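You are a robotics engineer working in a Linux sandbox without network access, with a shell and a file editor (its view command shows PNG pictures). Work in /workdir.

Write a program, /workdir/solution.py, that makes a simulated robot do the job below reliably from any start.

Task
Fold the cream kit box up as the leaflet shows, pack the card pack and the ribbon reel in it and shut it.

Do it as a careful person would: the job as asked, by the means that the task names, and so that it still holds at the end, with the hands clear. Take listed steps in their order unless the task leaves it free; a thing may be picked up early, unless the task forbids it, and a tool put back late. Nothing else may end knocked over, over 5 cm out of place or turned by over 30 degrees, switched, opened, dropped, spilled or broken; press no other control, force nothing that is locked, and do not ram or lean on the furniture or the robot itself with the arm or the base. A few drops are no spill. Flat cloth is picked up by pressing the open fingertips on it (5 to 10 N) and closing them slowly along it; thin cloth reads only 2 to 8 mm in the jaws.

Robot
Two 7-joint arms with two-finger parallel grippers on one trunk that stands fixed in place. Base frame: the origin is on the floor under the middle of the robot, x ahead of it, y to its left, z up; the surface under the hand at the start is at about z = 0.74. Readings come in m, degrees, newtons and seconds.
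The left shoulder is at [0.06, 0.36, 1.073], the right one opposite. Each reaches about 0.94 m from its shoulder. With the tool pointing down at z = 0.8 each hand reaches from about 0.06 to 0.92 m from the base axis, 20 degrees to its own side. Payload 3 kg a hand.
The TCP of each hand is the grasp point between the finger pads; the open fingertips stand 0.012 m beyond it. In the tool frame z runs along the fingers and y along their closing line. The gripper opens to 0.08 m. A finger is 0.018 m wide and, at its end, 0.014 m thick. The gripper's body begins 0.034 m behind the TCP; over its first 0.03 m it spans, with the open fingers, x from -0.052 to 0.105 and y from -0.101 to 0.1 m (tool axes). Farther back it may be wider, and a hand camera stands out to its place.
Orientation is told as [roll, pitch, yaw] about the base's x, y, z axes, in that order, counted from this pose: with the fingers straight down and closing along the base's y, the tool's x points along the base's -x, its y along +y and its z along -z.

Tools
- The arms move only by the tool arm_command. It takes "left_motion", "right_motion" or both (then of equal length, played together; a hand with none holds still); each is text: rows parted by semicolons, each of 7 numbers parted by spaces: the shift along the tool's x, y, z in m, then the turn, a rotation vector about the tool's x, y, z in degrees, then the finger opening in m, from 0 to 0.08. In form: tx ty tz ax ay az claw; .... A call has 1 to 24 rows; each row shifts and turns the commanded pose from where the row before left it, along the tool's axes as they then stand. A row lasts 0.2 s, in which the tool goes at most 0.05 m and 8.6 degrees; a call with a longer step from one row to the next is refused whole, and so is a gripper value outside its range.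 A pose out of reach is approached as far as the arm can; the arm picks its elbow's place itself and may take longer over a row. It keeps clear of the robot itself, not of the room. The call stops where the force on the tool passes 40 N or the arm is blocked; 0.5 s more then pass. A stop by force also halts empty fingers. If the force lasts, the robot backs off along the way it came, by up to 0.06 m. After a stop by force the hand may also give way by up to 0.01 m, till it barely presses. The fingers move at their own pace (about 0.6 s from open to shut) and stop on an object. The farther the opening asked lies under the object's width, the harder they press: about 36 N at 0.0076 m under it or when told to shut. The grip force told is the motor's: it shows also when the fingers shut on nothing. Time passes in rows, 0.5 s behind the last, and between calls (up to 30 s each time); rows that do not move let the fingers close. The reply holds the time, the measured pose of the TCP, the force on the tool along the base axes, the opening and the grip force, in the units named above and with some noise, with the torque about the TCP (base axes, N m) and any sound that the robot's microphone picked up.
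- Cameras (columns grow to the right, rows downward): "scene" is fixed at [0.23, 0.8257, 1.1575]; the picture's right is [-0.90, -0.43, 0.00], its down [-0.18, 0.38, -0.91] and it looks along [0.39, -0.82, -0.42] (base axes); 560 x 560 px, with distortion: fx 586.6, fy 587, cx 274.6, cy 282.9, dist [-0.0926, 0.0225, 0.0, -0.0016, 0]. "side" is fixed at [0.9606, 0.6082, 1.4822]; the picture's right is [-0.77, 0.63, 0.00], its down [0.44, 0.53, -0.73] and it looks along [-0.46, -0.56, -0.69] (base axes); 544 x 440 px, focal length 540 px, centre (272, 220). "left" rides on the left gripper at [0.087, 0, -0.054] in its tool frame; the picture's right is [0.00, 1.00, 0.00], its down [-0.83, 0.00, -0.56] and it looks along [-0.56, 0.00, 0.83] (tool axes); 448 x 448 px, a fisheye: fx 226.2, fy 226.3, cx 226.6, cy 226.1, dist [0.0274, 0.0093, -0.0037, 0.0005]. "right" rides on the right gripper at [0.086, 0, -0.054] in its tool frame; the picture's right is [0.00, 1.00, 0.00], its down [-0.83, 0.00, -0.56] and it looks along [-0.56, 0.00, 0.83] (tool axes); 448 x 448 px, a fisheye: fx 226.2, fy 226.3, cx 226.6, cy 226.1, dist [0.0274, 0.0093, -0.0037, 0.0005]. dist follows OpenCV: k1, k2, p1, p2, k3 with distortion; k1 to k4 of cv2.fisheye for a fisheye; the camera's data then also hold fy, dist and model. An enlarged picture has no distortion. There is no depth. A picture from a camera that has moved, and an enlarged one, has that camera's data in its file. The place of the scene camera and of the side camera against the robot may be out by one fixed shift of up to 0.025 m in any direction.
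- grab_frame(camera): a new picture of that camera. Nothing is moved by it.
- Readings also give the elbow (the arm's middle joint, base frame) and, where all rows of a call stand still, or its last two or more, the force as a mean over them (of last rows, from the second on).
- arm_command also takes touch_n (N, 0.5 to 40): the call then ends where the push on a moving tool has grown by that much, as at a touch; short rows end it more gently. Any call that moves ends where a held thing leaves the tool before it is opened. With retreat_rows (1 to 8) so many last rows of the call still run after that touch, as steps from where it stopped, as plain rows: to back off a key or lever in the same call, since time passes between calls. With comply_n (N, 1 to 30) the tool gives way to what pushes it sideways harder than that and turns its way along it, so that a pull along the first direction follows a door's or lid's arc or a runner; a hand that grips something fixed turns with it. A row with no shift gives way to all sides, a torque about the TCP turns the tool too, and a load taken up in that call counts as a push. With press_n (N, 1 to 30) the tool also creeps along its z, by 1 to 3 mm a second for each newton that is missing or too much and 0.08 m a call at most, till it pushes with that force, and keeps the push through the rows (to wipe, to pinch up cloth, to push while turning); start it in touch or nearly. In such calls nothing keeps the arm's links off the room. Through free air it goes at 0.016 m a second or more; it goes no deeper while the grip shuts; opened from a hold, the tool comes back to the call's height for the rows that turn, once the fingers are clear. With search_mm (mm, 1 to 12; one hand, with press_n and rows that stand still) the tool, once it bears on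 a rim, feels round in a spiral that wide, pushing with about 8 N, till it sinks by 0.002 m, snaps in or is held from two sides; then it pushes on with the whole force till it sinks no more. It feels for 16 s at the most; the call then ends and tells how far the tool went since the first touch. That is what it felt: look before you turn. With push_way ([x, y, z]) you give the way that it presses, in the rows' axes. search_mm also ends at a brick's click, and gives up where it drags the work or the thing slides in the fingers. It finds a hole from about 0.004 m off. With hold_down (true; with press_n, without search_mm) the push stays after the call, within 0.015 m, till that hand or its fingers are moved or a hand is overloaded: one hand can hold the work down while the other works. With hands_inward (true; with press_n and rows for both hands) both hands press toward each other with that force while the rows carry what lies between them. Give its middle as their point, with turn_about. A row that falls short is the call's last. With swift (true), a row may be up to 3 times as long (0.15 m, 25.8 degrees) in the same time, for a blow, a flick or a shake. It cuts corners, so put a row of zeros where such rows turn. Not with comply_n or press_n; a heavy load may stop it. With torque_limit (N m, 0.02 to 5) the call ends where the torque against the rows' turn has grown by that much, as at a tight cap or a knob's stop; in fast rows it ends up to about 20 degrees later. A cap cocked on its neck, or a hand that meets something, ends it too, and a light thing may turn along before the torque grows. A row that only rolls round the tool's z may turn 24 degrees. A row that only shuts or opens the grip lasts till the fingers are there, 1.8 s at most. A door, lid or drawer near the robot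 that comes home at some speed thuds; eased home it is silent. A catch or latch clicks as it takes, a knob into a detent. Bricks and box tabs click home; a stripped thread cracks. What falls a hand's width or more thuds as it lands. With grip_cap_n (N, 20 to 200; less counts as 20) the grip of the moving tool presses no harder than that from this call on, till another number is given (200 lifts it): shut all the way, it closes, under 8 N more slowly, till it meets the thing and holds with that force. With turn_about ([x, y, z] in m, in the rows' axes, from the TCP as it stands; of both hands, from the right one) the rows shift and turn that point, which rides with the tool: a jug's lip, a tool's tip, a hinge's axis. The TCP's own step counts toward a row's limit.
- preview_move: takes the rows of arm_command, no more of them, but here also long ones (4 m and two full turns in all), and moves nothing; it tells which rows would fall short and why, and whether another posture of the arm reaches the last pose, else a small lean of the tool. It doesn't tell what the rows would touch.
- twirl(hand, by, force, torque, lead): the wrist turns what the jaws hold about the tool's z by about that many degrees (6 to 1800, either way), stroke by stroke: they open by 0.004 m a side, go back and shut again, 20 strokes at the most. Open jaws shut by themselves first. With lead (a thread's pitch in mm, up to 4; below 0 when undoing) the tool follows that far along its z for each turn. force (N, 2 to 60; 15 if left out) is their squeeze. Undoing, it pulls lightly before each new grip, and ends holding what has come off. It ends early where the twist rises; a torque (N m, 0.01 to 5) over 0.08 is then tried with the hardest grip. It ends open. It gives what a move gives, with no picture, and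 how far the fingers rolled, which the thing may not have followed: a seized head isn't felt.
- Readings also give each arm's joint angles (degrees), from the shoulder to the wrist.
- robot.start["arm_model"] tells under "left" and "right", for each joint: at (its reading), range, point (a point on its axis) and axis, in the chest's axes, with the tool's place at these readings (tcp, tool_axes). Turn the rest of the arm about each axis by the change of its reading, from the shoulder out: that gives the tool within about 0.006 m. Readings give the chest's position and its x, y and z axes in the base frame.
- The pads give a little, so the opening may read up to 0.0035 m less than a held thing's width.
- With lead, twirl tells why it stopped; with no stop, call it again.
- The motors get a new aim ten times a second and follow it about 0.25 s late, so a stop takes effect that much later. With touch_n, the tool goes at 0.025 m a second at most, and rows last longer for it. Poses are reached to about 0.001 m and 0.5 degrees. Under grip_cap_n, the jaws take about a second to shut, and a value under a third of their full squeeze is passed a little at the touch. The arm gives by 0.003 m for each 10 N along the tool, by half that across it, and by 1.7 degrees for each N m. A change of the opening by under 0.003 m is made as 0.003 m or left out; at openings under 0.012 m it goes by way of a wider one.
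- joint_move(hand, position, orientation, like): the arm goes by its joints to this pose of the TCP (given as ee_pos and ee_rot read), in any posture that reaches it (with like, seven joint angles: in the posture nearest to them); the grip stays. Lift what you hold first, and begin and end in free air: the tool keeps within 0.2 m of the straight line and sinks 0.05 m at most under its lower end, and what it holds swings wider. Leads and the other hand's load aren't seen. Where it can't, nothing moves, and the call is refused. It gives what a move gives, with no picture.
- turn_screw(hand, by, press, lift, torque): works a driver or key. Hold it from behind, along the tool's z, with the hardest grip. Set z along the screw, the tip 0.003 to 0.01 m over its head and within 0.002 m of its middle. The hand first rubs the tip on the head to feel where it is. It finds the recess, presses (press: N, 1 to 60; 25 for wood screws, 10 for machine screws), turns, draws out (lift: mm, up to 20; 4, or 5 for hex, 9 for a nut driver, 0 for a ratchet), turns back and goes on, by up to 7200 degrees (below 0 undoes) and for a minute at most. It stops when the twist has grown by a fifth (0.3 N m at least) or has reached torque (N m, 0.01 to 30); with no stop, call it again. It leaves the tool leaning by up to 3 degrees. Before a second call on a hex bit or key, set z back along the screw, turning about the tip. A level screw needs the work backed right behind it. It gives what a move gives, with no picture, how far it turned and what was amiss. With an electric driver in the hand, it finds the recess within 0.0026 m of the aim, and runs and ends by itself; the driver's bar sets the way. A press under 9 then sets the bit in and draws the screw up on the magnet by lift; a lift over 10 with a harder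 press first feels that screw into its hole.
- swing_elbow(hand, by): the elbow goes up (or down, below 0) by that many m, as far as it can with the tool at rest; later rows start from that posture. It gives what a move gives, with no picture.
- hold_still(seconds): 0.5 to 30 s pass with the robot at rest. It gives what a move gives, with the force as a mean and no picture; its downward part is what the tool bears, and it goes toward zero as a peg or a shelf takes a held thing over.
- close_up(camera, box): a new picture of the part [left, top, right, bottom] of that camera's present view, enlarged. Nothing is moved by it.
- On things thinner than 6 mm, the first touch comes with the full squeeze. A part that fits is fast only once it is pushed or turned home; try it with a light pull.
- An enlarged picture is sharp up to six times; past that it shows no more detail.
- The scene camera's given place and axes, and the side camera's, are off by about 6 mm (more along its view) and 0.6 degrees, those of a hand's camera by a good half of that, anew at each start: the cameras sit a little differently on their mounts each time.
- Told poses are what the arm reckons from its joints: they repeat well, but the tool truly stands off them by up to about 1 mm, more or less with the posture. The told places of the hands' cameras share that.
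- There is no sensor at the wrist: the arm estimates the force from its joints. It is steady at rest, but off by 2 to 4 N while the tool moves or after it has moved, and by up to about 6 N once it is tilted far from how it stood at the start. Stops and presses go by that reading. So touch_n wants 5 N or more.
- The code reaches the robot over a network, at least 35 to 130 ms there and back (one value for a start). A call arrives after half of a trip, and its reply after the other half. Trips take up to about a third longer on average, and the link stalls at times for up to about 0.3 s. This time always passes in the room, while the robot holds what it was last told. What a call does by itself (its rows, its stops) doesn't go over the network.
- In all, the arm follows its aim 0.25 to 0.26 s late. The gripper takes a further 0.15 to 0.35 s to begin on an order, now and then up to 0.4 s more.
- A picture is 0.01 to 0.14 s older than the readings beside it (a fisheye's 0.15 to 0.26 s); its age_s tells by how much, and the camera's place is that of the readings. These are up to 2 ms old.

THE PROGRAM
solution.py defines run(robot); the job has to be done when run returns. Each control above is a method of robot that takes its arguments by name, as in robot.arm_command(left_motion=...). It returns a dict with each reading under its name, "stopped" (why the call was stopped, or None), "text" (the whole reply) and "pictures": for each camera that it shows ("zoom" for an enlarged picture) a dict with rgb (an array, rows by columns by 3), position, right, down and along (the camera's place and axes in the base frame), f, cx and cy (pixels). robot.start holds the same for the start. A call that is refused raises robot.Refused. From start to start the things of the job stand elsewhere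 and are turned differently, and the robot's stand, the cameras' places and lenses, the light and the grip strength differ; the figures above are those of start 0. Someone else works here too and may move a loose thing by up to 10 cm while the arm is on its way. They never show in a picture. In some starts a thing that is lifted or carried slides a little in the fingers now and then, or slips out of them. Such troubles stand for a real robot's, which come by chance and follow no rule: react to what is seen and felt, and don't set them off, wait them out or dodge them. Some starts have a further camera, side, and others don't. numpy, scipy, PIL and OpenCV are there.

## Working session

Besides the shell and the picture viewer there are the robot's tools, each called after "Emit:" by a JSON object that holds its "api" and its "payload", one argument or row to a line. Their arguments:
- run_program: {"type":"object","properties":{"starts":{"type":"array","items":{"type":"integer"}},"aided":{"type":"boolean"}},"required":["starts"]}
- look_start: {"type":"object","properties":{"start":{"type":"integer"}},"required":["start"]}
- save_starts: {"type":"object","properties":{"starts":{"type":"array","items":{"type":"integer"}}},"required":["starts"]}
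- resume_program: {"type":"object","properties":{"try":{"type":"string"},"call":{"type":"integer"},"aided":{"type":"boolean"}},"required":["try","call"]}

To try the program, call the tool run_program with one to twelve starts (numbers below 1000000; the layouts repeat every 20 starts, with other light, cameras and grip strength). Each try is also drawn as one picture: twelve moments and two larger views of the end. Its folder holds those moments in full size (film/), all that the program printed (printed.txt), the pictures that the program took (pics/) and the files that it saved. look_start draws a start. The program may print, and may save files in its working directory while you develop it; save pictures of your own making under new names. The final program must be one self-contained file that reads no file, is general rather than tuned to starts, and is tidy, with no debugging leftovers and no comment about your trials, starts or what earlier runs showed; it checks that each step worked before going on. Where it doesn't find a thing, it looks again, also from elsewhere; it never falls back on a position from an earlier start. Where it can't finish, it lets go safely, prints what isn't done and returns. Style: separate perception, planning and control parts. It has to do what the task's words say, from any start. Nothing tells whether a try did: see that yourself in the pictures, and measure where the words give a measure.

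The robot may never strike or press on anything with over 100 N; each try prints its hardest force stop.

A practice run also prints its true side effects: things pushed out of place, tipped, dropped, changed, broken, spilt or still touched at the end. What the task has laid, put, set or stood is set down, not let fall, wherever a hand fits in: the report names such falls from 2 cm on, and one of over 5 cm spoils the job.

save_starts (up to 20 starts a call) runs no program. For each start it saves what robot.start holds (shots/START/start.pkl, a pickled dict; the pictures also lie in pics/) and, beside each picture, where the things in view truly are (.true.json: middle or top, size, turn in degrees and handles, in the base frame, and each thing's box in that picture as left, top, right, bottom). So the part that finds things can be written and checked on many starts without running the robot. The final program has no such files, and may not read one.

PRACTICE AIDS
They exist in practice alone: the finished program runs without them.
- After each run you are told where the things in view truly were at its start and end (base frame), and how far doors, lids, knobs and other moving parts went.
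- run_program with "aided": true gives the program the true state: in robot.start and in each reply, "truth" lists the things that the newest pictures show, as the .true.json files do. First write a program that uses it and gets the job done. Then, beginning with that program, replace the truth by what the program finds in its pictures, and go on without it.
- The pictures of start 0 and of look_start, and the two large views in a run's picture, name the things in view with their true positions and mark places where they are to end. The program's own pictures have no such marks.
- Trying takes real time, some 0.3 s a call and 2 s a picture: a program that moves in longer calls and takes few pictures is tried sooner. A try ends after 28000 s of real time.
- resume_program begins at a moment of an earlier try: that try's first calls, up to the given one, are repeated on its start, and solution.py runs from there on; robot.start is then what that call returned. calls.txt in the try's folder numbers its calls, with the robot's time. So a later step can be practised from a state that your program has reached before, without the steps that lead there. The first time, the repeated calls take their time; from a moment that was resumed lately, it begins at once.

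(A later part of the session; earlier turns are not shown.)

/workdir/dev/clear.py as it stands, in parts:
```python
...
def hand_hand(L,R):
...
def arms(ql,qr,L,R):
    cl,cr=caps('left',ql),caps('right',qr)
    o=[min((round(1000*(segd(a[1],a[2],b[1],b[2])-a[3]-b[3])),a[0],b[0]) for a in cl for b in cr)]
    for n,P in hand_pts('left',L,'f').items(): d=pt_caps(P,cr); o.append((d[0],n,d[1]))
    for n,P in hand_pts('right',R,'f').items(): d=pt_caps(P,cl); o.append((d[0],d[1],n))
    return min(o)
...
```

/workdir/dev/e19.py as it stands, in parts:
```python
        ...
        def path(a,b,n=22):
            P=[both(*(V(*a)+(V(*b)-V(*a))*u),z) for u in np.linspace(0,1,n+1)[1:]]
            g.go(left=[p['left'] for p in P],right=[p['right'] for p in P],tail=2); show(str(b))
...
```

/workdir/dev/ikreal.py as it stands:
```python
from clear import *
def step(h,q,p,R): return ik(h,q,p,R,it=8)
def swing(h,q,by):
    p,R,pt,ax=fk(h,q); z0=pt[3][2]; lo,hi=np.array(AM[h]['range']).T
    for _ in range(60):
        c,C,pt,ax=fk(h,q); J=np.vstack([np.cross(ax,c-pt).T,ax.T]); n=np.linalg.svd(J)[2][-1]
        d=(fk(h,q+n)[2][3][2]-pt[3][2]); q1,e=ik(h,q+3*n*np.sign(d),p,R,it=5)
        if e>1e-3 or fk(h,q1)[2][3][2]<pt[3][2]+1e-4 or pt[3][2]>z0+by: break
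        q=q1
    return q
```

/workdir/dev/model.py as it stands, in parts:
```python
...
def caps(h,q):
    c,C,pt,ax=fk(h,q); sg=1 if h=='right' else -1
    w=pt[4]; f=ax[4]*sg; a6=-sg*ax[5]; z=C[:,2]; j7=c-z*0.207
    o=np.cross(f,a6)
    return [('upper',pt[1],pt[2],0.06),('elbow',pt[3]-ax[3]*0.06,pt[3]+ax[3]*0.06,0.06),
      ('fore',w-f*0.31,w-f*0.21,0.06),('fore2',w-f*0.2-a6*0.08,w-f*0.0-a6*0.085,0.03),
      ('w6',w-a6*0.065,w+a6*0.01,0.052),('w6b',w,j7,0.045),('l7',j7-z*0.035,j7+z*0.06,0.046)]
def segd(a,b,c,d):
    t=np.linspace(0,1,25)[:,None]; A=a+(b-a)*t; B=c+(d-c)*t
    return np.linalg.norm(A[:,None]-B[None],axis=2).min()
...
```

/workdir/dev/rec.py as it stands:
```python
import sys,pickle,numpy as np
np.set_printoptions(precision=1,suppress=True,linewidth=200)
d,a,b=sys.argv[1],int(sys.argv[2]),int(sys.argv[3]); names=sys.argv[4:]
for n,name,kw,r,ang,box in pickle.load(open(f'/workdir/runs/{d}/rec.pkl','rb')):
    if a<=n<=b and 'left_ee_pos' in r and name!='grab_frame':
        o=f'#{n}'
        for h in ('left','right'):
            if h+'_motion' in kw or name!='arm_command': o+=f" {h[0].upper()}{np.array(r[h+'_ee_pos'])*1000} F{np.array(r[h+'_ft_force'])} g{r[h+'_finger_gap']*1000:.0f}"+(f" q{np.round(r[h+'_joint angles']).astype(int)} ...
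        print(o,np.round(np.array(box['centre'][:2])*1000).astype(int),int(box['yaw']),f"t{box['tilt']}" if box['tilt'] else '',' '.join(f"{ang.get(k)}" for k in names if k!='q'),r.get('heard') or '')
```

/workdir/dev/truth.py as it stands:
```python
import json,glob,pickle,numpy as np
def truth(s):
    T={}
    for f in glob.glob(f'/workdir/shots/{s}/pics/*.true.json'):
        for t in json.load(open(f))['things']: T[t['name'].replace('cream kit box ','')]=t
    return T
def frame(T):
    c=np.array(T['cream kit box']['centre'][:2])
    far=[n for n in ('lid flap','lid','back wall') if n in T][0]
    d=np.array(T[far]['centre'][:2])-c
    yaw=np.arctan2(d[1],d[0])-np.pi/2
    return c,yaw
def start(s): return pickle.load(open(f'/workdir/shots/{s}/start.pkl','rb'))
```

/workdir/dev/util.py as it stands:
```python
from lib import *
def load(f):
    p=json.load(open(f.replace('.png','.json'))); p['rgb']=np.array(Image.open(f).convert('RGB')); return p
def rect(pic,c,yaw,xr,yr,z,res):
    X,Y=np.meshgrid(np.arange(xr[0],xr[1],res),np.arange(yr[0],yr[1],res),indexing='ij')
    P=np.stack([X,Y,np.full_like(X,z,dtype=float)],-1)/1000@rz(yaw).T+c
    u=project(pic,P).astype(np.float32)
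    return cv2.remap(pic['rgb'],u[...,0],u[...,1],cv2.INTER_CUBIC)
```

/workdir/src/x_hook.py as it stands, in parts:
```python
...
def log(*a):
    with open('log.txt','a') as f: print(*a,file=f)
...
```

```bash
cd /workdir && python - <<'E'
import pickle,numpy as np
np.set_printoptions(precision=0,suppress=True,linewidth=200)
for n,name,kw,r,ang,box in pickle.load(open('runs/064_start15/rec.pkl','rb')):
    if 'left_ee_pos' in r and name!='grab_frame' and (266<=n<=332):
        print(n,name[:5],'L' if 'left_motion' in kw or kw.get('hand')=='left' else ' ','R' if 'right_motion' in kw or kw.get('hand')=='right' else ' ',np.array(r['left_ee_pos'])*1000,np.array(r['left_ee_rot']),np.array(r['left_joint angles']),np.array(r['left_ft_force']),'| R',np.array(r['right_ee_pos'])*1000,np.array(r['right_joint angles']))
E
```

```text
266 arm_c   R [434. 275. 757.] [-0. 30. 87.] [  4.  21.   4. 148.  75.  30.  23.] [ 2. -4. 25.] | R [426.  59. 764.] [ 68.  35. -17. 123.  24.  24.  35.]
267 arm_c   R [434. 275. 757.] [-0. 30. 87.] [  4.  21.   4. 148.  75.  30.  22.] [ 2. -4. 25.] | R [426.  58. 763.] [ 68.  35. -17. 123.  24.  24.  35.]
268 arm_c   R [434. 275. 757.] [-0. 30. 87.] [  4.  21.   4. 148.  75.  30.  22.] [ 2. -4. 26.] | R [425.  60. 770.] [ 69.  34. -18. 123.  23.  26.  36.]
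269 arm_c   R [434. 275. 757.] [-0. 30. 87.] [  4.  21.   4. 148.  75.  30.  22.] [ 1. -4. 25.] | R [425.  60. 770.] [ 69.  34. -18. 123.  23.  26.  36.]
270 arm_c   R [434. 275. 757.] [-0. 30. 87.] [  4.  21.   4. 148.  75.  30.  22.] [ 1. -4. 26.] | R [426.  84. 770.] [ 70.  36. -18. 119.  22.  28.  38.]
271 arm_c   R [434. 275. 757.] [-0. 30. 87.] [  4.  21.   4. 148.  75.  30.  22.] [ 1. -4. 26.] | R [426.  84. 855.] [ 73.  25. -22. 121.  16.  36.  42.]
272 arm_c L   [434. 276. 758.] [ 0. 30. 87.] [  4.  21.   4. 148.  75.  30.  23.] [ 0. -2.  0.] | R [427.  84. 855.] [ 73.  25. -22. 121.  16.  36.  42.]
273 arm_c   R [434. 276. 758.] [ 0. 30. 87.] [  4.  21.   4. 148.  75.  30.  23.] [ 0. -2. -0.] | R [427.  84. 865.] [ 73.  24. -23. 121.  15.  37.  43.]
274 arm_c L   [435. 293. 855.] [ 0. 30. 87.] [  4.   2.  -1. 155.  56.  37.  41.] [-0.  0. -0.] | R [427.  84. 865.] [ 73.  24. -23. 121.  15.  37.  43.]
275 arm_c L R [437. 330. 962.] [ 0.  0. 87.] [ -4. -20.   9. 157.   5.  42.  88.] [ 2. -0. -1.] | R [425.  42. 912.] [ 74.  14. -26. 128.  10.  40.  43.]
276 joint L   [437. 330. 962.] [ 0.  0. 87.] [  4. -20.   1. 158.   1.  42.  91.] [ 2. -1.  1.] | R [425.  42. 912.] [ 74.  14. -26. 128.  10.  40.  43.]
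277 joint   R [437. 330. 962.] [ 0.  0. 87.] [  4. -20.   1. 157.   1.  42.  91.] [ 1. -0. -1.] | R [425.  42. 911.] [ 62.  13. -14. 128.   5.  40.  46.]
278 joint   R [437. 330. 962.] [ 0.  0. 87.] [  4. -20.   1. 157.   1.  42.  91.] [1. 1. 1.] | R [425.  42. 912.] [ 46.  12.   2. 128.  -0.  39.  50.]
279 arm_c L R [438. 354. 962.] [  0.  -0. -72.] [ 27. -22. -28. 157. -14.  43. -61.] [ 1.  1. -0.] | R [424.  14. 912.] [ 35.  10.  11. 133.  -3.  38. -40.]
280 joint L   [438. 354. 962.] [  0.  -0. -72.] [ 15. -20. -15. 158.  -8.  42. -66.] [1. 1. 1.] | R [424.  14. 912.] [ 35.  10.  11. 133.  -3.  38. -40.]
281 joint L   [438. 354. 962.] [  0.  -0. -72.] [  3. -20.  -2. 158.  -1.  42. -71.] [ 1. -1. -0.] | R [424.  14. 912.] [ 35.  10.  11. 133.  -3.  38. -40.]
284 arm_c L   [560. 388. 893.] [ 0.  0. -3.] [ -2.   9.  -1. 137.   0.  34.  -6.] [1. 0. 0.] | R [424.  14. 912.] [ 35.  10.  11. 133.  -3.  38. -40.]
285 arm_c   R [560. 388. 893.] [ 0.  0. -3.] [ -2.   9.  -1. 137.   0.  34.  -6.] [ 1.  0. -1.] | R [396.  86. 902.] [ 43.  16.  10. 125.  -4.  39.   0.]
286 arm_c   R [560. 388. 893.] [ 0.  0. -3.] [ -2.   9.  -1. 137.   0.  34.  -6.] [ 3. -2.  0.] | R [374. 272. 864.] [ 69.  36.  -6. 106. -27.  18.  35.]
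287 joint   R [560. 388. 893.] [ 0.  0. -3.] [ -2.   9.  -1. 137.   0.  34.  -6.] [ 2. -1.  1.] | R [375. 273. 864.] [ 64.  36.  -1. 105. -33.  19.  39.]
288 arm_c   R [560. 388. 893.] [ 0.  0. -3.] [ -2.   9.  -1. 137.   0.  34.  -6.] [ 2.  0. -0.] | R [375. 272. 825.] [ 64.  41.  -2. 104. -36.  16.  42.]
289 arm_c   R [560. 388. 893.] [ 0.  0. -3.] [ -2.   9.  -1. 137.   0.  34.  -6.] [ 2.  0. -0.] | R [375. 272. 771.] [ 66.  48.  -5. 101. -38.  12.  45.]
290 arm_c   R [560. 388. 893.] [ 0.  0. -3.] [ -2.   9.  -1. 137.   0.  34.  -6.] [ 2.  0. -0.] | R [374. 272. 765.] [ 67.  48.  -5. 100. -38.  12.  46.]
291 arm_c   R [560. 388. 893.] [ 0.  0. -3.] [ -2.   9.  -1. 137.   0.  34.  -6.] [ 2.  0. -0.] | R [375. 271. 761.] [ 67.  49.  -6. 100. -38.  11.  46.]
292 arm_c   R [560. 388. 893.] [ 0.  0. -3.] [ -2.   9.  -1. 137.   0.  34.  -6.] [ 2.  0. -0.] | R [375. 271. 760.] [ 66.  49.  -5. 100. -38.   9.  46.]
293 arm_c L   [579. 326. 825.] [-11.  -2.  -2.] [ -6.  21.   8. 134.  19.  25. -18.] [ 2. -2.  1.] | R [375. 271. 760.] [ 66.  49.  -5. 100. -37.  10.  46.]
296 arm_c L   [579. 326. 765.] [-11.  -2.  -3.] [ -7.  30.  10. 131.  21.  18. -22.] [ 1. -1.  1.] | R [375. 271. 760.] [ 66.  49.  -5. 100. -37.  10.  46.]
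297 arm_c L   [580. 326. 765.] [-11.  -2.  -3.] [ -6.  30.   9. 131.  20.  19. -21.] [ 0. -2. -1.] | R [375. 271. 760.] [ 66.  49.  -5. 100. -37.  10.  46.]
298 arm_c L   [572. 327. 755.] [-11.  -2.  -3.] [ -7.  31.  10. 132.  21.  16. -22.] [ 7. -1.  0.] | R [375. 272. 760.] [ 66.  49.  -5. 100. -37.  10.  46.]
299 arm_c L   [571. 327. 755.] [-11.  -2.  -3.] [ -7.  31.  10. 132.  21.  16. -22.] [ 8. -1. -0.] | R [374. 272. 760.] [ 66.  49.  -5. 100. -37.  10.  46.]
300 arm_c L   [573. 327. 758.] [-11.  10.  -3.] [ -3.  32.   4. 125.  15.  34. -14.] [ 7.  2. -1.] | R [374. 272. 760.] [ 66.  49.  -5. 100. -37.  10.  46.]
301 arm_c L   [572. 328. 766.] [-11.   9.  -3.] [ -3.  31.   4. 126.  15.  34. -14.] [ 9.  1. -2.] | R [374. 272. 760.] [ 66.  49.  -5. 100. -37.  10.  46.]
302 arm_c L   [570. 328. 774.] [-11.   9.  -3.] [ -3.  29.   4. 126.  15.  35. -14.] [13.  3.  1.] | R [374. 272. 760.] [ 66.  49.  -5. 100. -37.  10.  46.]
303 arm_c L   [560. 329. 784.] [-11.   9.  -3.] [ -3.  27.   4. 128.  15.  35. -14.] [6. 1. 1.] | R [374. 272. 760.] [ 66.  49.  -5. 100. -37.  10.  46.]
304 arm_c L   [579. 327. 790.] [-11.  -2.  -3.] [ -6.  26.   9. 132.  21.  21. -20.] [-0.  0. -0.] | R [374. 272. 760.] [ 66.  49.  -5. 100. -37.  10.  46.]
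305 arm_c L   [580. 326. 835.] [-11.  -2.  -3.] [ -5.  19.   8. 134.  19.  26. -18.] [1. 0. 0.] | R [374. 272. 760.] [ 66.  49.  -5. 100. -37.  10.  46.]
306 arm_c L   [580. 326. 835.] [-11.  -2.  -3.] [ -5.  19.   8. 134.  19.  26. -18.] [1. 0. 0.] | R [374. 272. 760.] [ 66.  49.  -5. 100. -37.  10.  46.]
309 arm_c L   [580. 330. 767.] [-11.  15.  -2.] [ -3.  33.   4. 120.  12.  43. -10.] [ 0. -0.  1.] | R [374. 272. 760.] [ 66.  49.  -5. 100. -37.  10.  46.]
310 arm_c L   [571. 330. 760.] [-11.  15.  -2.] [ -3.  33.   4. 121.  13.  41. -11.] [ 4. -1.  2.] | R [374. 272. 760.] [ 66.  49.  -5. 100. -37.  10.  46.]
311 arm_c L   [501. 333. 772.] [-11.  15.  -2.] [ -4.  24.   4. 136.  15.  36. -13.] [ 0. -0.  5.] | R [374. 272. 760.] [ 66.  49.  -5. 100. -37.  10.  46.]
312 hold_     [501. 333. 772.] [-11.  15.  -2.] [ -4.  24.   4. 136.  15.  36. -13.] [ 0. -0.  4.] | R [374. 272. 760.] [ 66.  49.  -5. 100. -37.  10.  46.]
313 arm_c L   [564. 330. 842.] [-11.  15.  -2.] [ -3.  22.   4. 125.  12.  50.  -9.] [ 1.  0. -1.] | R [374. 272. 760.] [ 66.  49.  -5. 100. -37.  10.  46.]
314 arm_c L   [567. 333. 864.] [-11.  15.  -2.] [ -3.  19.   3. 124.  12.  53.  -9.] [-0. -0. -0.] | R [374. 272. 760.] [ 66.  49.  -5. 100. -37.  10.  46.]
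315 arm_c   R [567. 333. 864.] [-11.  15.  -2.] [ -3.  19.   3. 124.  12.  53.  -9.] [-0. -1. -0.] | R [361. 262. 839.] [ 66.  37.  -3. 108. -36.  16.  44.]
316 arm_c L R [490. 347. 961.] [-0.  0. -1.] [ -1. -10.   3. 148.   1.  42.   0.] [-0. -0. -1.] | R [399. 114. 912.] [ 38.  19.  17. 120.  -8.  42.   6.]
317 joint   R [490. 347. 961.] [-0.  0. -1.] [ -1. -10.   3. 148.   1.  42.   0.] [ 1. -0. -1.] | R [398. 114. 912.] [ 40.  18.  15. 120.  -7.  42.   6.]
318 joint   R [490. 347. 961.] [-0.  0. -1.] [ -1. -10.   3. 148.   1.  42.   0.] [ 2.  0. -1.] | R [399. 114. 912.] [ 54.  18.   1. 120.  -0.  42.   1.]
319 arm_c L R [436. 356. 962.] [  0.   0. -72.] [  7. -20.  -7. 158.  -4.  42. -69.] [ 1.  0. -1.] | R [423.  17. 912.] [ 43.  10.   3. 132.  -0.  38. -42.]
322 arm_c L   [505. 412. 902.] [ 0.  0. 35.] [ -6.   0.  -1. 147.   0.  33.  28.] [1. 1. 0.] | R [423.  17. 912.] [ 43.  10.   3. 132.  -0.  38. -42.]
323 arm_c   R [505. 412. 902.] [ 0.  0. 35.] [ -6.   0.  -1. 147.   0.  33.  28.] [ 1. -0.  0.] | R [319. 165. 901.] [ 48.  20.  16. 119.  -9.  42. -79.]
324 joint   R [505. 412. 902.] [ 0.  0. 35.] [ -6.   0.  -1. 147.   0.  33.  28.] [ 2. -1.  1.] | R [320. 165. 901.] [ 64.  20.  -1. 119.   0.  41. -85.]
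325 arm_c   R [504. 412. 902.] [ 0.  0. 35.] [ -6.   0.  -1. 147.   0.  33.  28.] [ 2. -1.  1.] | R [291. 313. 852.] [  67.   44.    5.   87.   -5.   50. -105.]
326 joint   R [505. 412. 902.] [ 0.  0. 35.] [ -6.   0.  -1. 147.   0.  33.  28.] [ 2. -1.  0.] | R [292. 313. 852.] [  69.   44.    2.   87.   -2.   50. -106.]
327 arm_c L   [496. 389. 872.] [-6. 16. 31.] [ -7.   7.  -0. 141.  16.  45.  12.] [ 0.  0. -2.] | R [293. 312. 851.] [  69.   44.    2.   87.   -2.   50. -106.]
328 arm_c   R [496. 388. 873.] [-6. 15. 31.] [ -7.   7.  -0. 141.  16.  45.  12.] [ 0. -0.  0.] | R [292. 313. 865.] [  64.   43.    8.   87.   -8.   51. -104.]
329 arm_c L R [459. 367. 963.] [ 0. -0. 32.] [ 113.   39. -112.  151.   45.   56.   -3.] [ 2.  1. -0.] | R [343. 198. 896.] [  55.   26.    9.  110.   -6.   44. -112.]
330 arm_c L R [459. 367. 963.] [ 0. -0. 32.] [ 113.   39. -112.  151.   45.   56.   -3.] [1. 1. 0.] | R [343. 198. 896.] [  55.   26.    9.  110.   -6.   44. -112.]
331 arm_c L R [459. 367. 963.] [ 0. -0. 32.] [ 113.   39. -112.  151.   45.   56.   -3.] [ 1.  2. -0.] | R [343. 198. 896.] [  55.   26.    9.  110.   -6.   44. -112.]
```

```bash
cd /workdir && python - <<'E'
import pickle,numpy as np
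np.set_printoptions(precision=0,suppress=True,linewidth=200)
for n,name,kw,r,ang,box in pickle.load(open('runs/064_start6/rec.pkl','rb')):
    if r.get('stopped') and 'passed its limit' in r['stopped']: print(n,name,r['stopped'],{k:v for k,v in kw.items() if 'motion' not in k})
E
python dev/rec.py 064_start0 276 306 "right lid wing" lid; echo; python dev/rec.py 064_start0 354 370 "right lid wing" lid; cat dev/dry2.py | head -80; cat dev/drys.sh
```

```text
422 arm_command stopped in row 9 (right hand): the force on the tool passed its limit at 40 N (the readings are from after the stop); the commanded pose is now the measured one {'touch_n': 6}
#276 R[430.2 249.3 765.4] F[-1.   2.4  0.9] g58 [489 103] 0  1.1 0.8 
#277 R[429.9 249.1 761.4] F[1.3 1.5 7.9] g58 [489 103] 0  1.1 0.7 
#278 R[429.8 248.9 760. ] F[-1.  -2.6 26.9] g57 [489 103] 0  1.1 0.7 
#279 L[631.4 312.5 824.8] F[-0.8  0.2  0.4] g0 [489 103] 0  1.1 0.7 
#282 L[632.7 312.2 764.9] F[-0.1  2.7  0.7] g0 [489 103] 0  1.1 0.7 
#283 L[632.6 312.2 765. ] F[0.1 2.8 0.7] g0 [489 103] 0  1.1 0.7 
#284 L[623.9 312.5 754.7] F[3.2 1.8 0.6] g0 [489 103] 0  1.0 0.7 
#285 L[623.6 312.9 755.2] F[ 8.3  2.8 -0.4] g0 [489 103] 0  1.4 0.6 
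#286 L[621.6 312.1 758.6] F[ 0.2  0.6 -1.2] g0 [490 103] 0  -0.1 0.5 
#287 L[618.6 311.8 764. ] F[ 1.7  0.9 -0.4] g0 [490 103] 0  -0.1 0.5 
#288 L[613.7 312.4 771.6] F[ 1.2 -0.2 -1.1] g0 [490 103] 0  -0.1 0.5 
#289 L[605.7 312.2 779.3] F[ 1.   0.7 -1.3] g0 [490 103] 0  -0.1 0.5 
#290 L[632.6 311.5 785.3] F[ 0.2  1.  -1.8] g0 [490 103] 0  -0.1 0.5 
#291 L[632.7 311.7 835. ] F[ 0.1  1.6 -0.5] g0 [490 103] 0  -0.1 0.5 
#292 L[633.3 312.3 835.3] F[ 0.1  1.6 -1.7] g0 [490 103] 0  -0.1 0.5 
#295 L[634.4 314.  766.4] F[-0.7  1.  -0.4] g0 [490 103] 0  -0.1 0.5 
#296 L[623.8 313.9 759.3] F[0.9 1.  1.1] g0 [490 103] 0  -0.1 0.5 
#297 L[555.1 313.5 770.5] F[ 0.3  1.8 -0.3] g0 [490 103] 0  -0.1 0.5 
#298 L[555.1 313.4 770.6] F[ 0.3  1.9 -0.3] g0 R[429.7 249.3 760. ] F[-0.8 -1.5 27.3] g57 [490 103] 0  -0.1 0.5 
#299 L[618.  313.7 841.3] F[-1.2  0.8 -0.1] g0 [490 104] 0  -0.1 0.4 
#300 L[621.9 315.9 865. ] F[1.2 0.8 0.4] g0 [490 104] 0  -0.1 0.4 
#301 R[415.9 238.6 839.6] F[ 2.   0.6 -0.7] g58 [488 101] 1  -0.0 0.1 
#302 L[543.  327.9 961.2] F[-0.4  0.8 -1.3] g0 R[460.2  92.3 911.6] F[-1.4  1.5 -0.3] g58 [488 101] 1  -0.0 None 
#303 L[542.9 327.4 961.2] F[ 0.3  0.9 -0.7] g0 R[460.3  92.1 911.5] F[0.  1.8 0.1] g58 [488 101] 1  -0.0 None 
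#304 L[542.8 327.5 961.1] F[-0.1  1.5 -1.2] g0 R[460.   92.3 911.5] F[-1.1  2.2  0.3] g58 [488 101] 1  -0.0 None 
#305 L[489.5 333.9 962.9] F[ 1.4  1.1 -0.3] g80 R[490.3  -5.8 912.3] F[0.8 1.7 0.1] g80 [488 101] 1  -0.0 0.1 

#354 L[622.7 313.2 825.9] F[-0.7  1.2 -0.1] g0 [487  98] 2  -0.0 0.1 
#357 L[624.2 311.5 764.8] F[0.3 1.  1.1] g0 [487  98] 2  -0.0 0.1 
#358 L[624.1 312.8 764.2] F[-0.9  0.8  1.2] g0 [487  98] 2  -0.0 0.1 
#359 L[615.6 312.9 754.8] F[5.  1.3 5.2] g0 [487  98] 2  -0.0 0.1 
#360 L[615.2 313.  754.7] F[7.3 1.5 4.7] g0 [487  98] 2  -0.0 0.1 
#361 L[616.6 313.  757.3] F[5.9 2.7 0.6] g0 [488  99] 2 t1 1.4 0.1 
#362 L[615.8 313.4 764.5] F[8.3 2.7 0.2] g0 [488  99] 2 t2 3.1 0.2 
#363 L[613.9 314.2 773.1] F[12.3  2.9 -0.5] g0 [488 100] 3 t3 8.4 0.2 
#364 L[604.2 313.6 783.4] F[6.2 3.3 0.5] g0 [488 100] 3  40.9 0.2 
#365 L[623.7 313.2 788.6] F[-0.4  1.  -0.6] g0 [488 100] 2  16.4 0.2 
#366 L[623.  312.8 834.2] F[ 0.2 -0.4 -0.8] g0 [488 100] 2  16.4 0.2 
#367 L[624.5 312.1 834.5] F[ 0.3  0.3 -0.8] g0 [488 100] 2  16.4 0.2 
#370 L[625.4 315.3 766.8] F[0.  2.  0.3] g0 [488 100] 2  16.4 0.2 
"""dry run of src/*: dry2.py x y yaw [first last]; prints clearances for each look"""
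import os
os.environ['OMP_NUM_THREADS']=os.environ['OPENBLAS_NUM_THREADS']='1'
import sys, inspect
sys.path.insert(0,'/workdir/dev')
from clear import *
import ikreal
G={}
exec(''.join(open('/workdir/src/'+f).read() for f in ('a_geometry.py','c_planning.py','d_arms.py','e_job.py')),G)
pose=[float(v) for v in sys.argv[1:4]]; ALL=os.environ.get('ALL'); LEAF=float(os.environ.get('LEAF',172))
LOW=[]; POSES=[]
class Fake:
    class Refused(Exception): pass
    def __init__(s):
        s.start=dict(TR.start(0),arm_model=AM)
        s.q={h:np.array(s.start[h+'_joint angles'],float) for h in ('left','right')}
        s.p={h:(V(*s.start[h+'_ee_pos']),rpy(s.start[h+'_ee_rot']),0.08) for h in s.q}
        for h in s.q: s.q[h],_=track(h,s.q[h],*s.p[h][:2])
        s.t=0; s.n=0; s.reset(); s.P=None
    def reset(s): s.o=dict(hands=(999,),arms=(999,),lim=(999,),err=(0,),wall=(999,),leaf=(999,))
    def put(s,k,v,big=False):
        if (v>s.o[k][:len(v)]) if big else (v<s.o[k][:len(v)]): s.o[k]=v+(s.where,)
    def reply(s):
        r={'t':s.t,'stopped':None,'text':''}
        for h in s.q:
            p,R,g=s.p[h]; r[h+'_ee_pos']=list(p); r[h+'_ee_rot']=list(Rot.from_matrix(R@DOWN).as_euler('xyz',degrees=True))
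            r[h+'_ft_force']=[0,0,0]; r[h+'_ft_torque']=[0,0,0]; r[h+'_finger_gap']=g; r[h+'_joint angles']=list(s.q[h]); r[h+'_gripper_force']=0; r[h+'_elbow']=list(fk(h,s.q[h])[2][3])
        return r
    def joint_move(s,hand,position,orientation,like):
        q0=s.q[hand]; s.q[hand],e=ik(hand,like,*s.p[hand][:2]); s.n+=1
        s.dev=max(getattr(s,'dev',0),np.linalg.norm(fk(hand,(q0+s.q[hand])/2)[0]-s.p[hand][0])); return s.reply()
    def arm_command(s,left_motion=None,right_motion=None,**kw):
        s.where='/'.join(f'{f.function}:{f.lineno-OFF}' for f in inspect.stack()[1:7][::-1] if f.function not in ('move','travel','<module>','<lambda>','go') and f.lineno>OFF)
        M={h:[[float(v) for v in r.split()] for r in m.split(';')] for h,m in (('left',left_motion),('right',right_motion)) if m}
        n=len(next(iter(M.values()))); assert n<=24; s.n+=1
        for i in range(n):
            for h,m in M.items():
                p,R,g=s.p[h]; r=m[i]; assert np.linalg.norm(r[:3])<=0.05 and np.linalg.norm(r[3:6])<=8.6,(r,s.where)
                s.p[h]=(p+R@V(*r[:3]),R@Rot.from_rotvec(r[3:6],degrees=True).as_matrix(),r[6])
                s.q[h],e=ikreal.step(h,s.q[h],*s.p[h][:2]); s.put('err',(round(e*1000),h[0]),True)
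                lo,hi=np.array(AM[h]['range']).T; d=np.minimum(s.q[h]-lo,hi-s.q[h]); s.put('lim',(round(d.min()),h[0]+str(int(d.argmin())+1)))
            s.t+=0.2
            for h in M: POSES.append((h,s.where,(s.p[h][0]*1000-s.P.box.origin)@s.P.box.axes,s.P.box.axes.T@s.p[h][1],s.q[h].copy()))
            if i%3==2 or i==n-1 or os.environ.get('LOW'):
                s.put('wall',(round(1000*min(min(a[1],b[1])-r for n,a,b,r in caps('right',s.q['right']))),))
                if np.linalg.norm(s.p['left'][0]-s.p['right'][0])<0.3: s.put('hands',hand_hand(s.p['left'],s.p['right']))
                s.put('arms',arms(s.q['left'],s.q['right'],s.p['left'],s.p['right']))
                for h in M:
                    for nm,Q in hand_pts(h,s.p[h]).items():
                        Q=(Q*1000-s.P.box.origin)@s.P.box.axes; LOW.append(Q[Q[:,2]<60]); s.put('leaf',(round((LEAF+0.72*Q[:,2]-Q[:,0]).min()*0.81),h[0],nm))
        s.t+=0.5
        return s.reply()
    def hold_still(s,seconds): s.t+=seconds; return s.reply()
OFF=sum(len(open('/workdir/src/'+f).read().split('\n'))-1 for f in ('a_geometry.py','c_planning.py','d_arms.py'))
def report(tag=''):
    o=F.o; bad={'hands':o['hands'][0]<18,'arms':o['arms'][0]<28,'lim':o['lim'][0]<4,'err':o['err'][0]>1,'wall':o['wall'][0]<-510,'leaf':o['leaf'][0]<2}
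    t=' '.join(f"{k}{v}".replace("'","").replace(' ','') for k,v in o.items() if bad[k] or (ALL and len(v)>1))
    if t: print(f'#{F.n}',tag,t,*([np.round(F.q['left']),np.round(F.q['right'])] if os.environ.get('Q') else []))
    F.reset()
class Eyes:
    def __init__(s,*a): pass
    def follow(s,box,expected,holder): return box.folded(expected)
    def find_box(s,box,expected): return box.folded(expected)
    def find_thing(s,name):
        from collections import namedtuple
        return namedtuple('T','position yaw bottom width')(V(pose[0]+(60 if 'reel' in name else -70),-200,756),0,748,55)
G['Eyes']=Eyes
exec(os.environ.get('SET',''),G)
F=Fake(); P=F.P=G['Packer'](F); P.box=G['Box'](*pose)
P.arms.travel({h:[p] for h,p in G['calibration_views'](P.box)[0].items()}); P.park(); report()
steps=P.stages(); names=[s.what for s in steps]
i0=[i for i,s in enumerate(names) if sys.argv[4] in s][0] if len(sys.argv)>4 else 1
i1=[i for i,s in enumerate(names) if sys.argv[5] in s][0] if len(sys.argv)>5 else 99
for st in steps[:i0]: P.box=P.box.folded(st.usual)
for st in steps[i0:i1+1]:
    st.action(); report(); P.park(); report(st.what); P.inspect(st.usual)
print(pose,'calls',F.n,'t',round(F.t),'dev',round(1000*getattr(F,'dev',0)))
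if os.environ.get('LOW'): np.save('/tmp/low.npy',np.vstack(LOW).astype(np.float32))
import pickle; pickle.dump(POSES,open('/tmp/poses.pkl','wb'))
#!/bin/bash
# drys.sh "x y yaw" ... ; env STEPS
cd /workdir; i=0
for p in "$@"; do python3 dev/dry2.py $p $STEPS > /tmp/dry_$i.txt 2>&1 & i=$((i+1)); if (( i % 2 == 0 )); then wait; fi; done; wait
for ((k=0;k<i;k++)); do cat /tmp/dry_$k.txt; done
```

```bash
cd /workdir && for d in runs/05[5-9]* runs/06*; do [ -f $d/log.txt ] && echo "$(basename $d) $(grep '^== ' $d/log.txt | sed -E 's/== #[0-9]+ (t=[0-9]+ )?//' | grep -v '^end' | sort | uniq -c | awk '$1>1' | tr -s ' ' | tr '\n' ';') n=$(grep -c '^== ' $d/log.txt)"; done; ALL=1 Q=1 python dev/dry2.py 427 123 -1.3 "near wing" "near wing"; cat dev/clear.py
```

```text
056_start1  n=12
056_start11  n=12
056_start15  n=7
057_start11  n=6
057_start15  n=3
057_start2  n=6
058_start11  4 roll the front wall in and lock its tabs; n=10
058_start15  4 roll the front wall in and lock its tabs; n=10
058_start2  4 roll the front wall in and lock its tabs; n=10
059_start15  n=1
060_start15  2 roll the front wall in and lock its tabs; n=3
061_start15  n=2
062_start11  n=15
062_start15  n=3
062_start7  4 raise the edges of the walls; 2 slide the blank within easy reach; n=6
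063_start0  5 slide the blank within easy reach; n=5
063_start7  3 stand the sides up; n=17
064_start0  3 fold the lid's far wing; n=17
064_start15  n=9
064_start6  n=15
#5  arms(167,w6,w6,) lim(15,l4,park:63) err(0,r,) wall(-453,) leaf(137,r,f-1,) [  3. -21.  -2. 159.  -1.  42. -69.] [ 44.   9.   2. 133.  -0.  38. -43.]
#34  hands(29,cam,cam,fold_near_wing:321/bite_and_sweep:147/sweep:138) arms(37,w6,l7,fold_near_wing:319/ready:33) lim(16,l4,fold_near_wing:318/ready:33) err(0,r,fold_near_wing:319/ready:33) wall(-420,fold_near_wing:318/ready:33) leaf(61,l,block,fold_near_wing:320/hold:98/bear_down:93) [-16.  32.   7. 127.  27.  57.  -5.] [  72.   19.   -6.  121.    3.   39. -115.]
#41 fold the lid's near wing hands(93,stalk,bar,park:63) arms(119,w6,l7,park:63) lim(16,l4,park:63) err(0,r,park:63) wall(-420,park:61/withdraw:55) leaf(72,l,block,park:61/withdraw:55) [  1. -21.   0. 159.   0.  42. -70.] [ 47.   9.  -1. 133.   0.  38. -43.]
[427.0, 123.0, -1.3] calls 41 t 70 dev 2
from model import *
from scipy.spatial import ConvexHull
from functools import lru_cache
def hull(P,d=7):
    H=ConvexHull(P); eq=np.unique(np.round(H.equations,4),axis=0); pts=[P[H.vertices]]
    for s in H.simplices:
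        a,b,c=P[s]; n=max(1,int(max(np.linalg.norm(b-a),np.linalg.norm(c-a),np.linalg.norm(c-b))/d))
        pts.append(np.array([a+(b-a)*i/n+(c-a)*j/n for i in range(n+1) for j in range(n+1-i)]))
    pts=np.vstack(pts); _,i=np.unique(np.round(pts/d*1.2),axis=0,return_index=True)
    return eq,np.vstack([P[H.vertices],pts[i]])
@lru_cache(None)
def parts(h,g):
    s=1 if h=='left' else -1
    P={'bar':np.vstack([boxc((-18,18),(-97,97),(-34,)),boxc((-20,20),(-102,102),(-42,-90)),boxc((-32,32),(-20,20),(-92,-100)),boxc((-10,10),(-s*102,),(-120,))]),
       'block':boxc((-52,-32),(-20,20),(-84,-44)),
       'cam':boxc((-13,13),(-13,13),(-26,0))@CAMR+V(87,0,-54),
       'stalk':np.vstack([boxc((85,92),(-5,5),(-62,-72)),boxc((20,27),(-5,5),(-95,-105))]),
       'pilot':np.vstack([boxc((-30,30),(s*88,),(-120,-102)),boxc((-42,42),(-30,30),(-150,-102))])}
    for t in (1,-1):
        P['f%d'%t]=np.vstack([boxc((-9,9),(t*g,t*(g+14)),(12,-6)),boxc((-10,10),(t*(g+12),t*(g+26)),(-34,))])
    return {n:hull(p,7 if n[0]!='f' else 5) for n,p in P.items()}
def sd(eq,p): return (p@eq[:,:3].T+eq[:,3]).max(1)
def hand_hand(L,R):
    out=[]
    (pl,Rl,gl),(pr,Rr,gr)=L,R
    M=Rl.T@Rr; t=Rl.T@(pr-pl)*1000
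    A=parts('left',round(gl*500)); B=parts('right',round(gr*500))
    for b,(eb,qb) in B.items():
        qb=qb@M.T+t
        for a,(ea,qa) in A.items():
            d=sd(ea,qb).min()
            if d<40: d=max(d,sd(eb,(qa-t)@M).min())
            out.append((round(d),a,b))
    return min(out)
def hand_pts(h,H,skip=()):
    p,R,g=H
    return {n:q/1000@R.T+p for n,(e,q) in parts(h,round(g*500)).items() if n[0] not in skip}
def pt_caps(P,C):
    out=[]
    for n,a,b,r in C:
        t=np.clip((P-a)@(b-a)/max((b-a)@(b-a),1e-9),0,1)
        out.append((round(1000*(np.linalg.norm(P-a-t[:,None]*(b-a),axis=1).min()-r)),n))
    return min(out)
@lru_cache(None)
def ppts(n):
    P=np.array(PANELS[n][3],float)
    E=np.vstack([P[i]+(P[(i+1)%len(P)]-P[i])*np.linspace(0,1,2+int(np.linalg.norm(P[(i+1)%len(P)]-P[i])/5))[:,None] for i in range(len(P))])
    G=np.array([(x,y) for x in np.arange(P[:,0].min(),P[:,0].max(),10) for y in np.arange(P[:,1].min(),P[:,1].max(),10) if cv2.pointPolygonTest(P.astype(np.float32),(x,y),False)>0]).reshape(-1,2)
    Q=np.vstack([E,G]); return np.c_[Q,np.full(len(Q),1.5)]
def hand_card(h,H,c,B,ang,fingers=False):
    p,R,g=H; out=[(99,'','')]
    for n in PANELS:
        Rp,t=ptf(n,ang); Q=ppts(n)@Rp.T+t; Q=Q[Q[:,2]>5]
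        if not len(Q): continue
        Q=((Q/1000@B.T+c)-p)@R*1000
        for a,(e,q) in parts(h,round(g*500)).items():
            if a[0]=='f' and not fingers: continue
            out.append((round(sd(e,Q).min()-1.5),a,n))
    for a,P in hand_pts(h,H,'f').items(): out.append((round((P[:,2].min()-0.743)*1000),a,'flat'))
    return min(out)
def arms(ql,qr,L,R):
    cl,cr=caps('left',ql),caps('right',qr)
    o=[min((round(1000*(segd(a[1],a[2],b[1],b[2])-a[3]-b[3])),a[0],b[0]) for a in cl for b in cr)]
    for n,P in hand_pts('left',L,'f').items(): d=pt_caps(P,cr); o.append((d[0],n,d[1]))
    for n,P in hand_pts('right',R,'f').items(): d=pt_caps(P,cl); o.append((d[0],d[1],n))
    return min(o)
def track(h,q,p,R):
    c,C,_,_=fk(h,q); w=Rot.from_matrix(R@C.T).as_rotvec(); n=max(1,int(np.linalg.norm(w)/0.15),int(np.linalg.norm(p-c)/0.04))
    for i in range(1,n+1): q,e=ik(h,q,c+(p-c)*i/n,Rot.from_rotvec(w*i/n).as_matrix()@C)
    return q,e
HOME={'left':[5.,4,0,117,0,59,5],'right':[5.,4,0,117,0,59,5]}
def ik_az(h,p,R,az,q=None,it=80):
    q=np.array(HOME[h] if q is None else q,float); lo,hi=np.array(AM[h]['range']).T
    want=V(np.cos(np.radians(az)),np.sin(np.radians(az)),0); z=R[:,2]; want=want-z*(want@z); want/=np.linalg.norm(want)
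    wt=R.T@want
    c,C,pt,ax=fk(h,q); d=C.T@(pt[4]-c); sg=np.sign(ax[6]@C[:,2])
    q7=q[6]-sg*np.degrees(np.arctan2(d[0]*wt[1]-d[1]*wt[0],d[0]*wt[0]+d[1]*wt[1]))
    q7=(q7+45+180)%360-180-45
    q[6]=q7
    # start with the wrist offset where it is and swing it over
    c,C,pt,ax=fk(h,q)
    for _ in range(it):
        c,C,pt,ax=fk(h,q)
        e=np.r_[p-c,0.3*Rot.from_matrix(R@C.T).as_rotvec()]
        if np.linalg.norm(e)<1e-4: break
        e*=min(1,0.05/np.linalg.norm(e))
        J=np.vstack([np.cross(ax,c-pt).T,0.3*ax.T])[:,:6]
        dq=np.degrees(np.linalg.solve(J.T@J+1e-4*np.eye(6),J.T@e)); q[:6]+=dq*min(1,15/np.abs(dq).max())
    return q,np.linalg.norm(e),round(min((q-lo).min(),(hi-q).min()))
```

```bash
cd /workdir && cat > dev/tight.py <<'E'
"""tight.py RUN...: smallest modelled arm-arm clearance in each stage of recorded runs"""
import os
os.environ['OMP_NUM_THREADS']=os.environ['OPENBLAS_NUM_THREADS']='1'
import sys,pickle,re
sys.path.insert(0,'/workdir/dev')
from clear import *
for d in sys.argv[1:]:
    st=[(int(m[1]),m[2]) for m in re.finditer(r'== #(\d+) t=\d+ (.*)',open(f'/workdir/runs/{d}/log.txt').read())]
    best={}
    for n,name,kw,r,ang,box in pickle.load(open(f'/workdir/runs/{d}/rec.pkl','rb')):
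        if 'left_joint angles' not in r or name=='grab_frame': continue
        H={h:(V(*r[h+'_ee_pos']),rpy(r[h+'_ee_rot']),r[h+'_finger_gap']) for h in ('left','right')}
        if np.linalg.norm(H['left'][0]-H['right'][0])>0.34: continue
        s=([w for k,w in st if k<n] or ['survey'])[-1]
        a=arms(np.array(r['left_joint angles']),np.array(r['right_joint angles']),H['left'],H['right'])+(n,)
        best[s]=min(best.get(s,(999,)),a)
    print(d,'; '.join(f"{s[-14:]} {a[0]} {a[1]}-{a[2]}#{a[3]}" for s,a in best.items() if a[0]<55))
E
python dev/tight.py 064_start15 064_start0 064_start6 063_start7 062_start11; grep -n "def caps" -A14 dev/model.py
```

```text
064_start15 s of the walls 49 cam-w6#73; e back ears in 49 block-w6#207; the front wall 39 w6-bar#227;  lock its tabs 49 w6-bar#273; id's near wing 8 fore2-l7#329
064_start0 s of the walls 37 w6-w6#72; e back ears in 42 block-w6#199; the front wall 28 w6-bar#218;  lock its tabs 49 w6-bar#261; id's near wing 30 w6-l7#386; the lid's flap 31 w6-l7#433;  the back wall 54 w6-w6#466; shut the lid 45 w6-l7#540
064_start6 s of the walls 47 w6-w6#71; e back ears in 44 w6-w6#184; the front wall 36 w6-bar#212;  lock its tabs 48 w6-bar#247; id's near wing 37 w6-l7#296; the lid's flap 31 w6-l7#344; shut the lid 41 w6-l7#449
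063_start7 s of the walls 42 w6-w6#69; e back ears in 44 block-w6#256; the front wall 37 w6-bar#275;  lock its tabs 47 w6-bar#315; id's near wing 34 w6-l7#365; the lid's flap 27 w6-l7#413; shut the lid 45 w6-l7#516
062_start11 s of the walls 46 cam-w6#74; e back ears in 37 w6-w6#190; the front wall 37 w6-bar#218;  lock its tabs 49 w6-bar#263; id's near wing 32 fore2-l7#315; the lid's flap 34 w6-l7#361; shut the lid 45 w6-l7#465
22:def caps(h,q):
23-    c,C,pt,ax=fk(h,q); sg=1 if h=='right' else -1
24-    w=pt[4]; f=ax[4]*sg; a6=-sg*ax[5]; z=C[:,2]; j7=c-z*0.207
25-    o=np.cross(f,a6)
26-    return [('upper',pt[1],pt[2],0.06),('elbow',pt[3]-ax[3]*0.06,pt[3]+ax[3]*0.06,0.06),
27-      ('fore',w-f*0.31,w-f*0.21,0.06),('fore2',w-f*0.2-a6*0.08,w-f*0.0-a6*0.085,0.03),
28-      ('w6',w-a6*0.065,w+a6*0.01,0.052),('w6b',w,j7,0.045),('l7',j7-z*0.035,j7+z*0.06,0.046)]
29-def segd(a,b,c,d):
30-    t=np.linspace(0,1,25)[:,None]; A=a+(b-a)*t; B=c+(d-c)*t
31-    return np.linalg.norm(A[:,None]-B[None],axis=2).min()
32-def armdist(ql,qr):
33-    return sorted((round(1000*(segd(a[1],a[2],b[1],b[2])-a[3]-b[3])),a[0],b[0]) for a in caps('left',ql) for b in caps('right',qr))[:2]
34-def boxc(x,y,z): return np.array([[a,b,c] for a in x for b in y for c in z],float)
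35-CAMR=np.array([[-0.83,0,-0.56],[0,1,0],[-0.56,0,0.83]])
36-def hand_parts(gap):
```

```bash
cd /workdir && cat > /tmp/t1.py <<'E'
import os
os.environ['OMP_NUM_THREADS']=os.environ['OPENBLAS_NUM_THREADS']='1'
import sys,pickle,re
sys.path.insert(0,'/workdir/dev')
from clear import *
for d,a,b in (('064_start15',324,330),('064_start0',384,390),('064_start6',294,299)):
  for n,name,kw,r,ang,box in pickle.load(open(f'/workdir/runs/{d}/rec.pkl','rb')):
    if a<=n<=b and 'left_joint angles' in r:
        H={h:(V(*r[h+'_ee_pos']),rpy(r[h+'_ee_rot']),r[h+'_finger_gap']) for h in ('left','right')}
        ql,qr=np.array(r['left_joint angles']),np.array(r['right_joint angles'])
        cl,cr=caps('left',ql),caps('right',qr)
        print(d,n,sorted((round(1000*(segd(a[1],a[2],b[1],b[2])-a[3]-b[3])),a[0],b[0]) for a in cl for b in cr)[:4],hand_hand(H['left'],H['right']))
E
python /tmp/t1.py
```

```text
064_start15 324 [(89, 'fore2', 'l7'), (100, 'fore2', 'w6b'), (104, 'w6', 'l7'), (105, 'w6', 'w6b')] (60, 'cam', 'bar')
064_start15 325 [(39, 'w6', 'l7'), (47, 'fore2', 'l7'), (48, 'w6', 'w6b'), (64, 'w6b', 'l7')] (45, 'cam', 'pilot')
064_start15 326 [(39, 'w6', 'l7'), (47, 'fore2', 'l7'), (48, 'w6', 'w6b'), (64, 'w6b', 'l7')] (45, 'cam', 'pilot')
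064_start15 327 [(70, 'upper', 'w6'), (73, 'upper', 'fore2'), (85, 'w6', 'l7'), (90, 'w6', 'w6b')] (37, 'cam', 'cam')
064_start15 328 [(73, 'upper', 'w6'), (77, 'upper', 'fore2'), (83, 'fore', 'l7'), (85, 'fore2', 'l7')] (33, 'cam', 'cam')
064_start15 329 [(8, 'fore2', 'l7'), (9, 'w6', 'l7'), (25, 'w6', 'w6b'), (38, 'fore2', 'w6b')] (15, 'cam', 'pilot')
064_start15 330 [(9, 'fore2', 'l7'), (10, 'w6', 'l7'), (26, 'w6', 'w6b'), (39, 'fore2', 'w6b')] (15, 'cam', 'pilot')
064_start0 384 [(97, 'fore2', 'l7'), (105, 'fore2', 'w6b'), (106, 'w6', 'l7'), (107, 'w6', 'w6b')] (59, 'cam', 'bar')
064_start0 385 [(97, 'fore2', 'l7'), (105, 'fore2', 'w6b'), (107, 'w6', 'l7'), (108, 'w6', 'w6b')] (59, 'cam', 'bar')
064_start0 386 [(30, 'w6', 'l7'), (35, 'fore2', 'l7'), (40, 'w6', 'w6b'), (56, 'fore2', 'w6b')] (44, 'cam', 'cam')
064_start0 387 [(30, 'w6', 'l7'), (35, 'fore2', 'l7'), (39, 'w6', 'w6b'), (55, 'fore2', 'w6b')] (44, 'cam', 'cam')
064_start0 388 [(95, 'fore', 'l7'), (113, 'upper', 'w6'), (117, 'upper', 'fore2'), (119, 'fore', 'w6b')] (36, 'cam', 'cam')
064_start0 389 [(83, 'fore', 'l7'), (101, 'fore', 'w6b'), (102, 'elbow', 'l7'), (107, 'upper', 'w6')] (42, 'cam', 'cam')
064_start0 390 [(82, 'fore', 'l7'), (99, 'elbow', 'l7'), (99, 'fore', 'w6b'), (107, 'upper', 'w6')] (41, 'cam', 'cam')
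064_start6 294 [(88, 'fore2', 'l7'), (99, 'fore2', 'w6b'), (103, 'w6', 'l7'), (104, 'w6', 'w6b')] (58, 'cam', 'bar')
064_start6 295 [(87, 'fore2', 'l7'), (99, 'fore2', 'w6b'), (104, 'w6', 'l7'), (105, 'w6', 'w6b')] (59, 'cam', 'bar')
064_start6 296 [(37, 'w6', 'l7'), (42, 'fore2', 'l7'), (46, 'w6', 'w6b'), (64, 'fore2', 'w6b')] (44, 'cam', 'pilot')
064_start6 297 [(37, 'w6', 'l7'), (42, 'fore2', 'l7'), (47, 'w6', 'w6b'), (63, 'fore2', 'w6b')] (44, 'cam', 'pilot')
064_start6 298 [(82, 'fore', 'l7'), (102, 'upper', 'w6'), (106, 'upper', 'fore2'), (107, 'fore', 'w6b')] (37, 'cam', 'cam')
064_start6 299 [(68, 'fore', 'l7'), (85, 'elbow', 'l7'), (86, 'fore', 'w6b'), (94, 'upper', 'w6')] (41, 'cam', 'cam')
```

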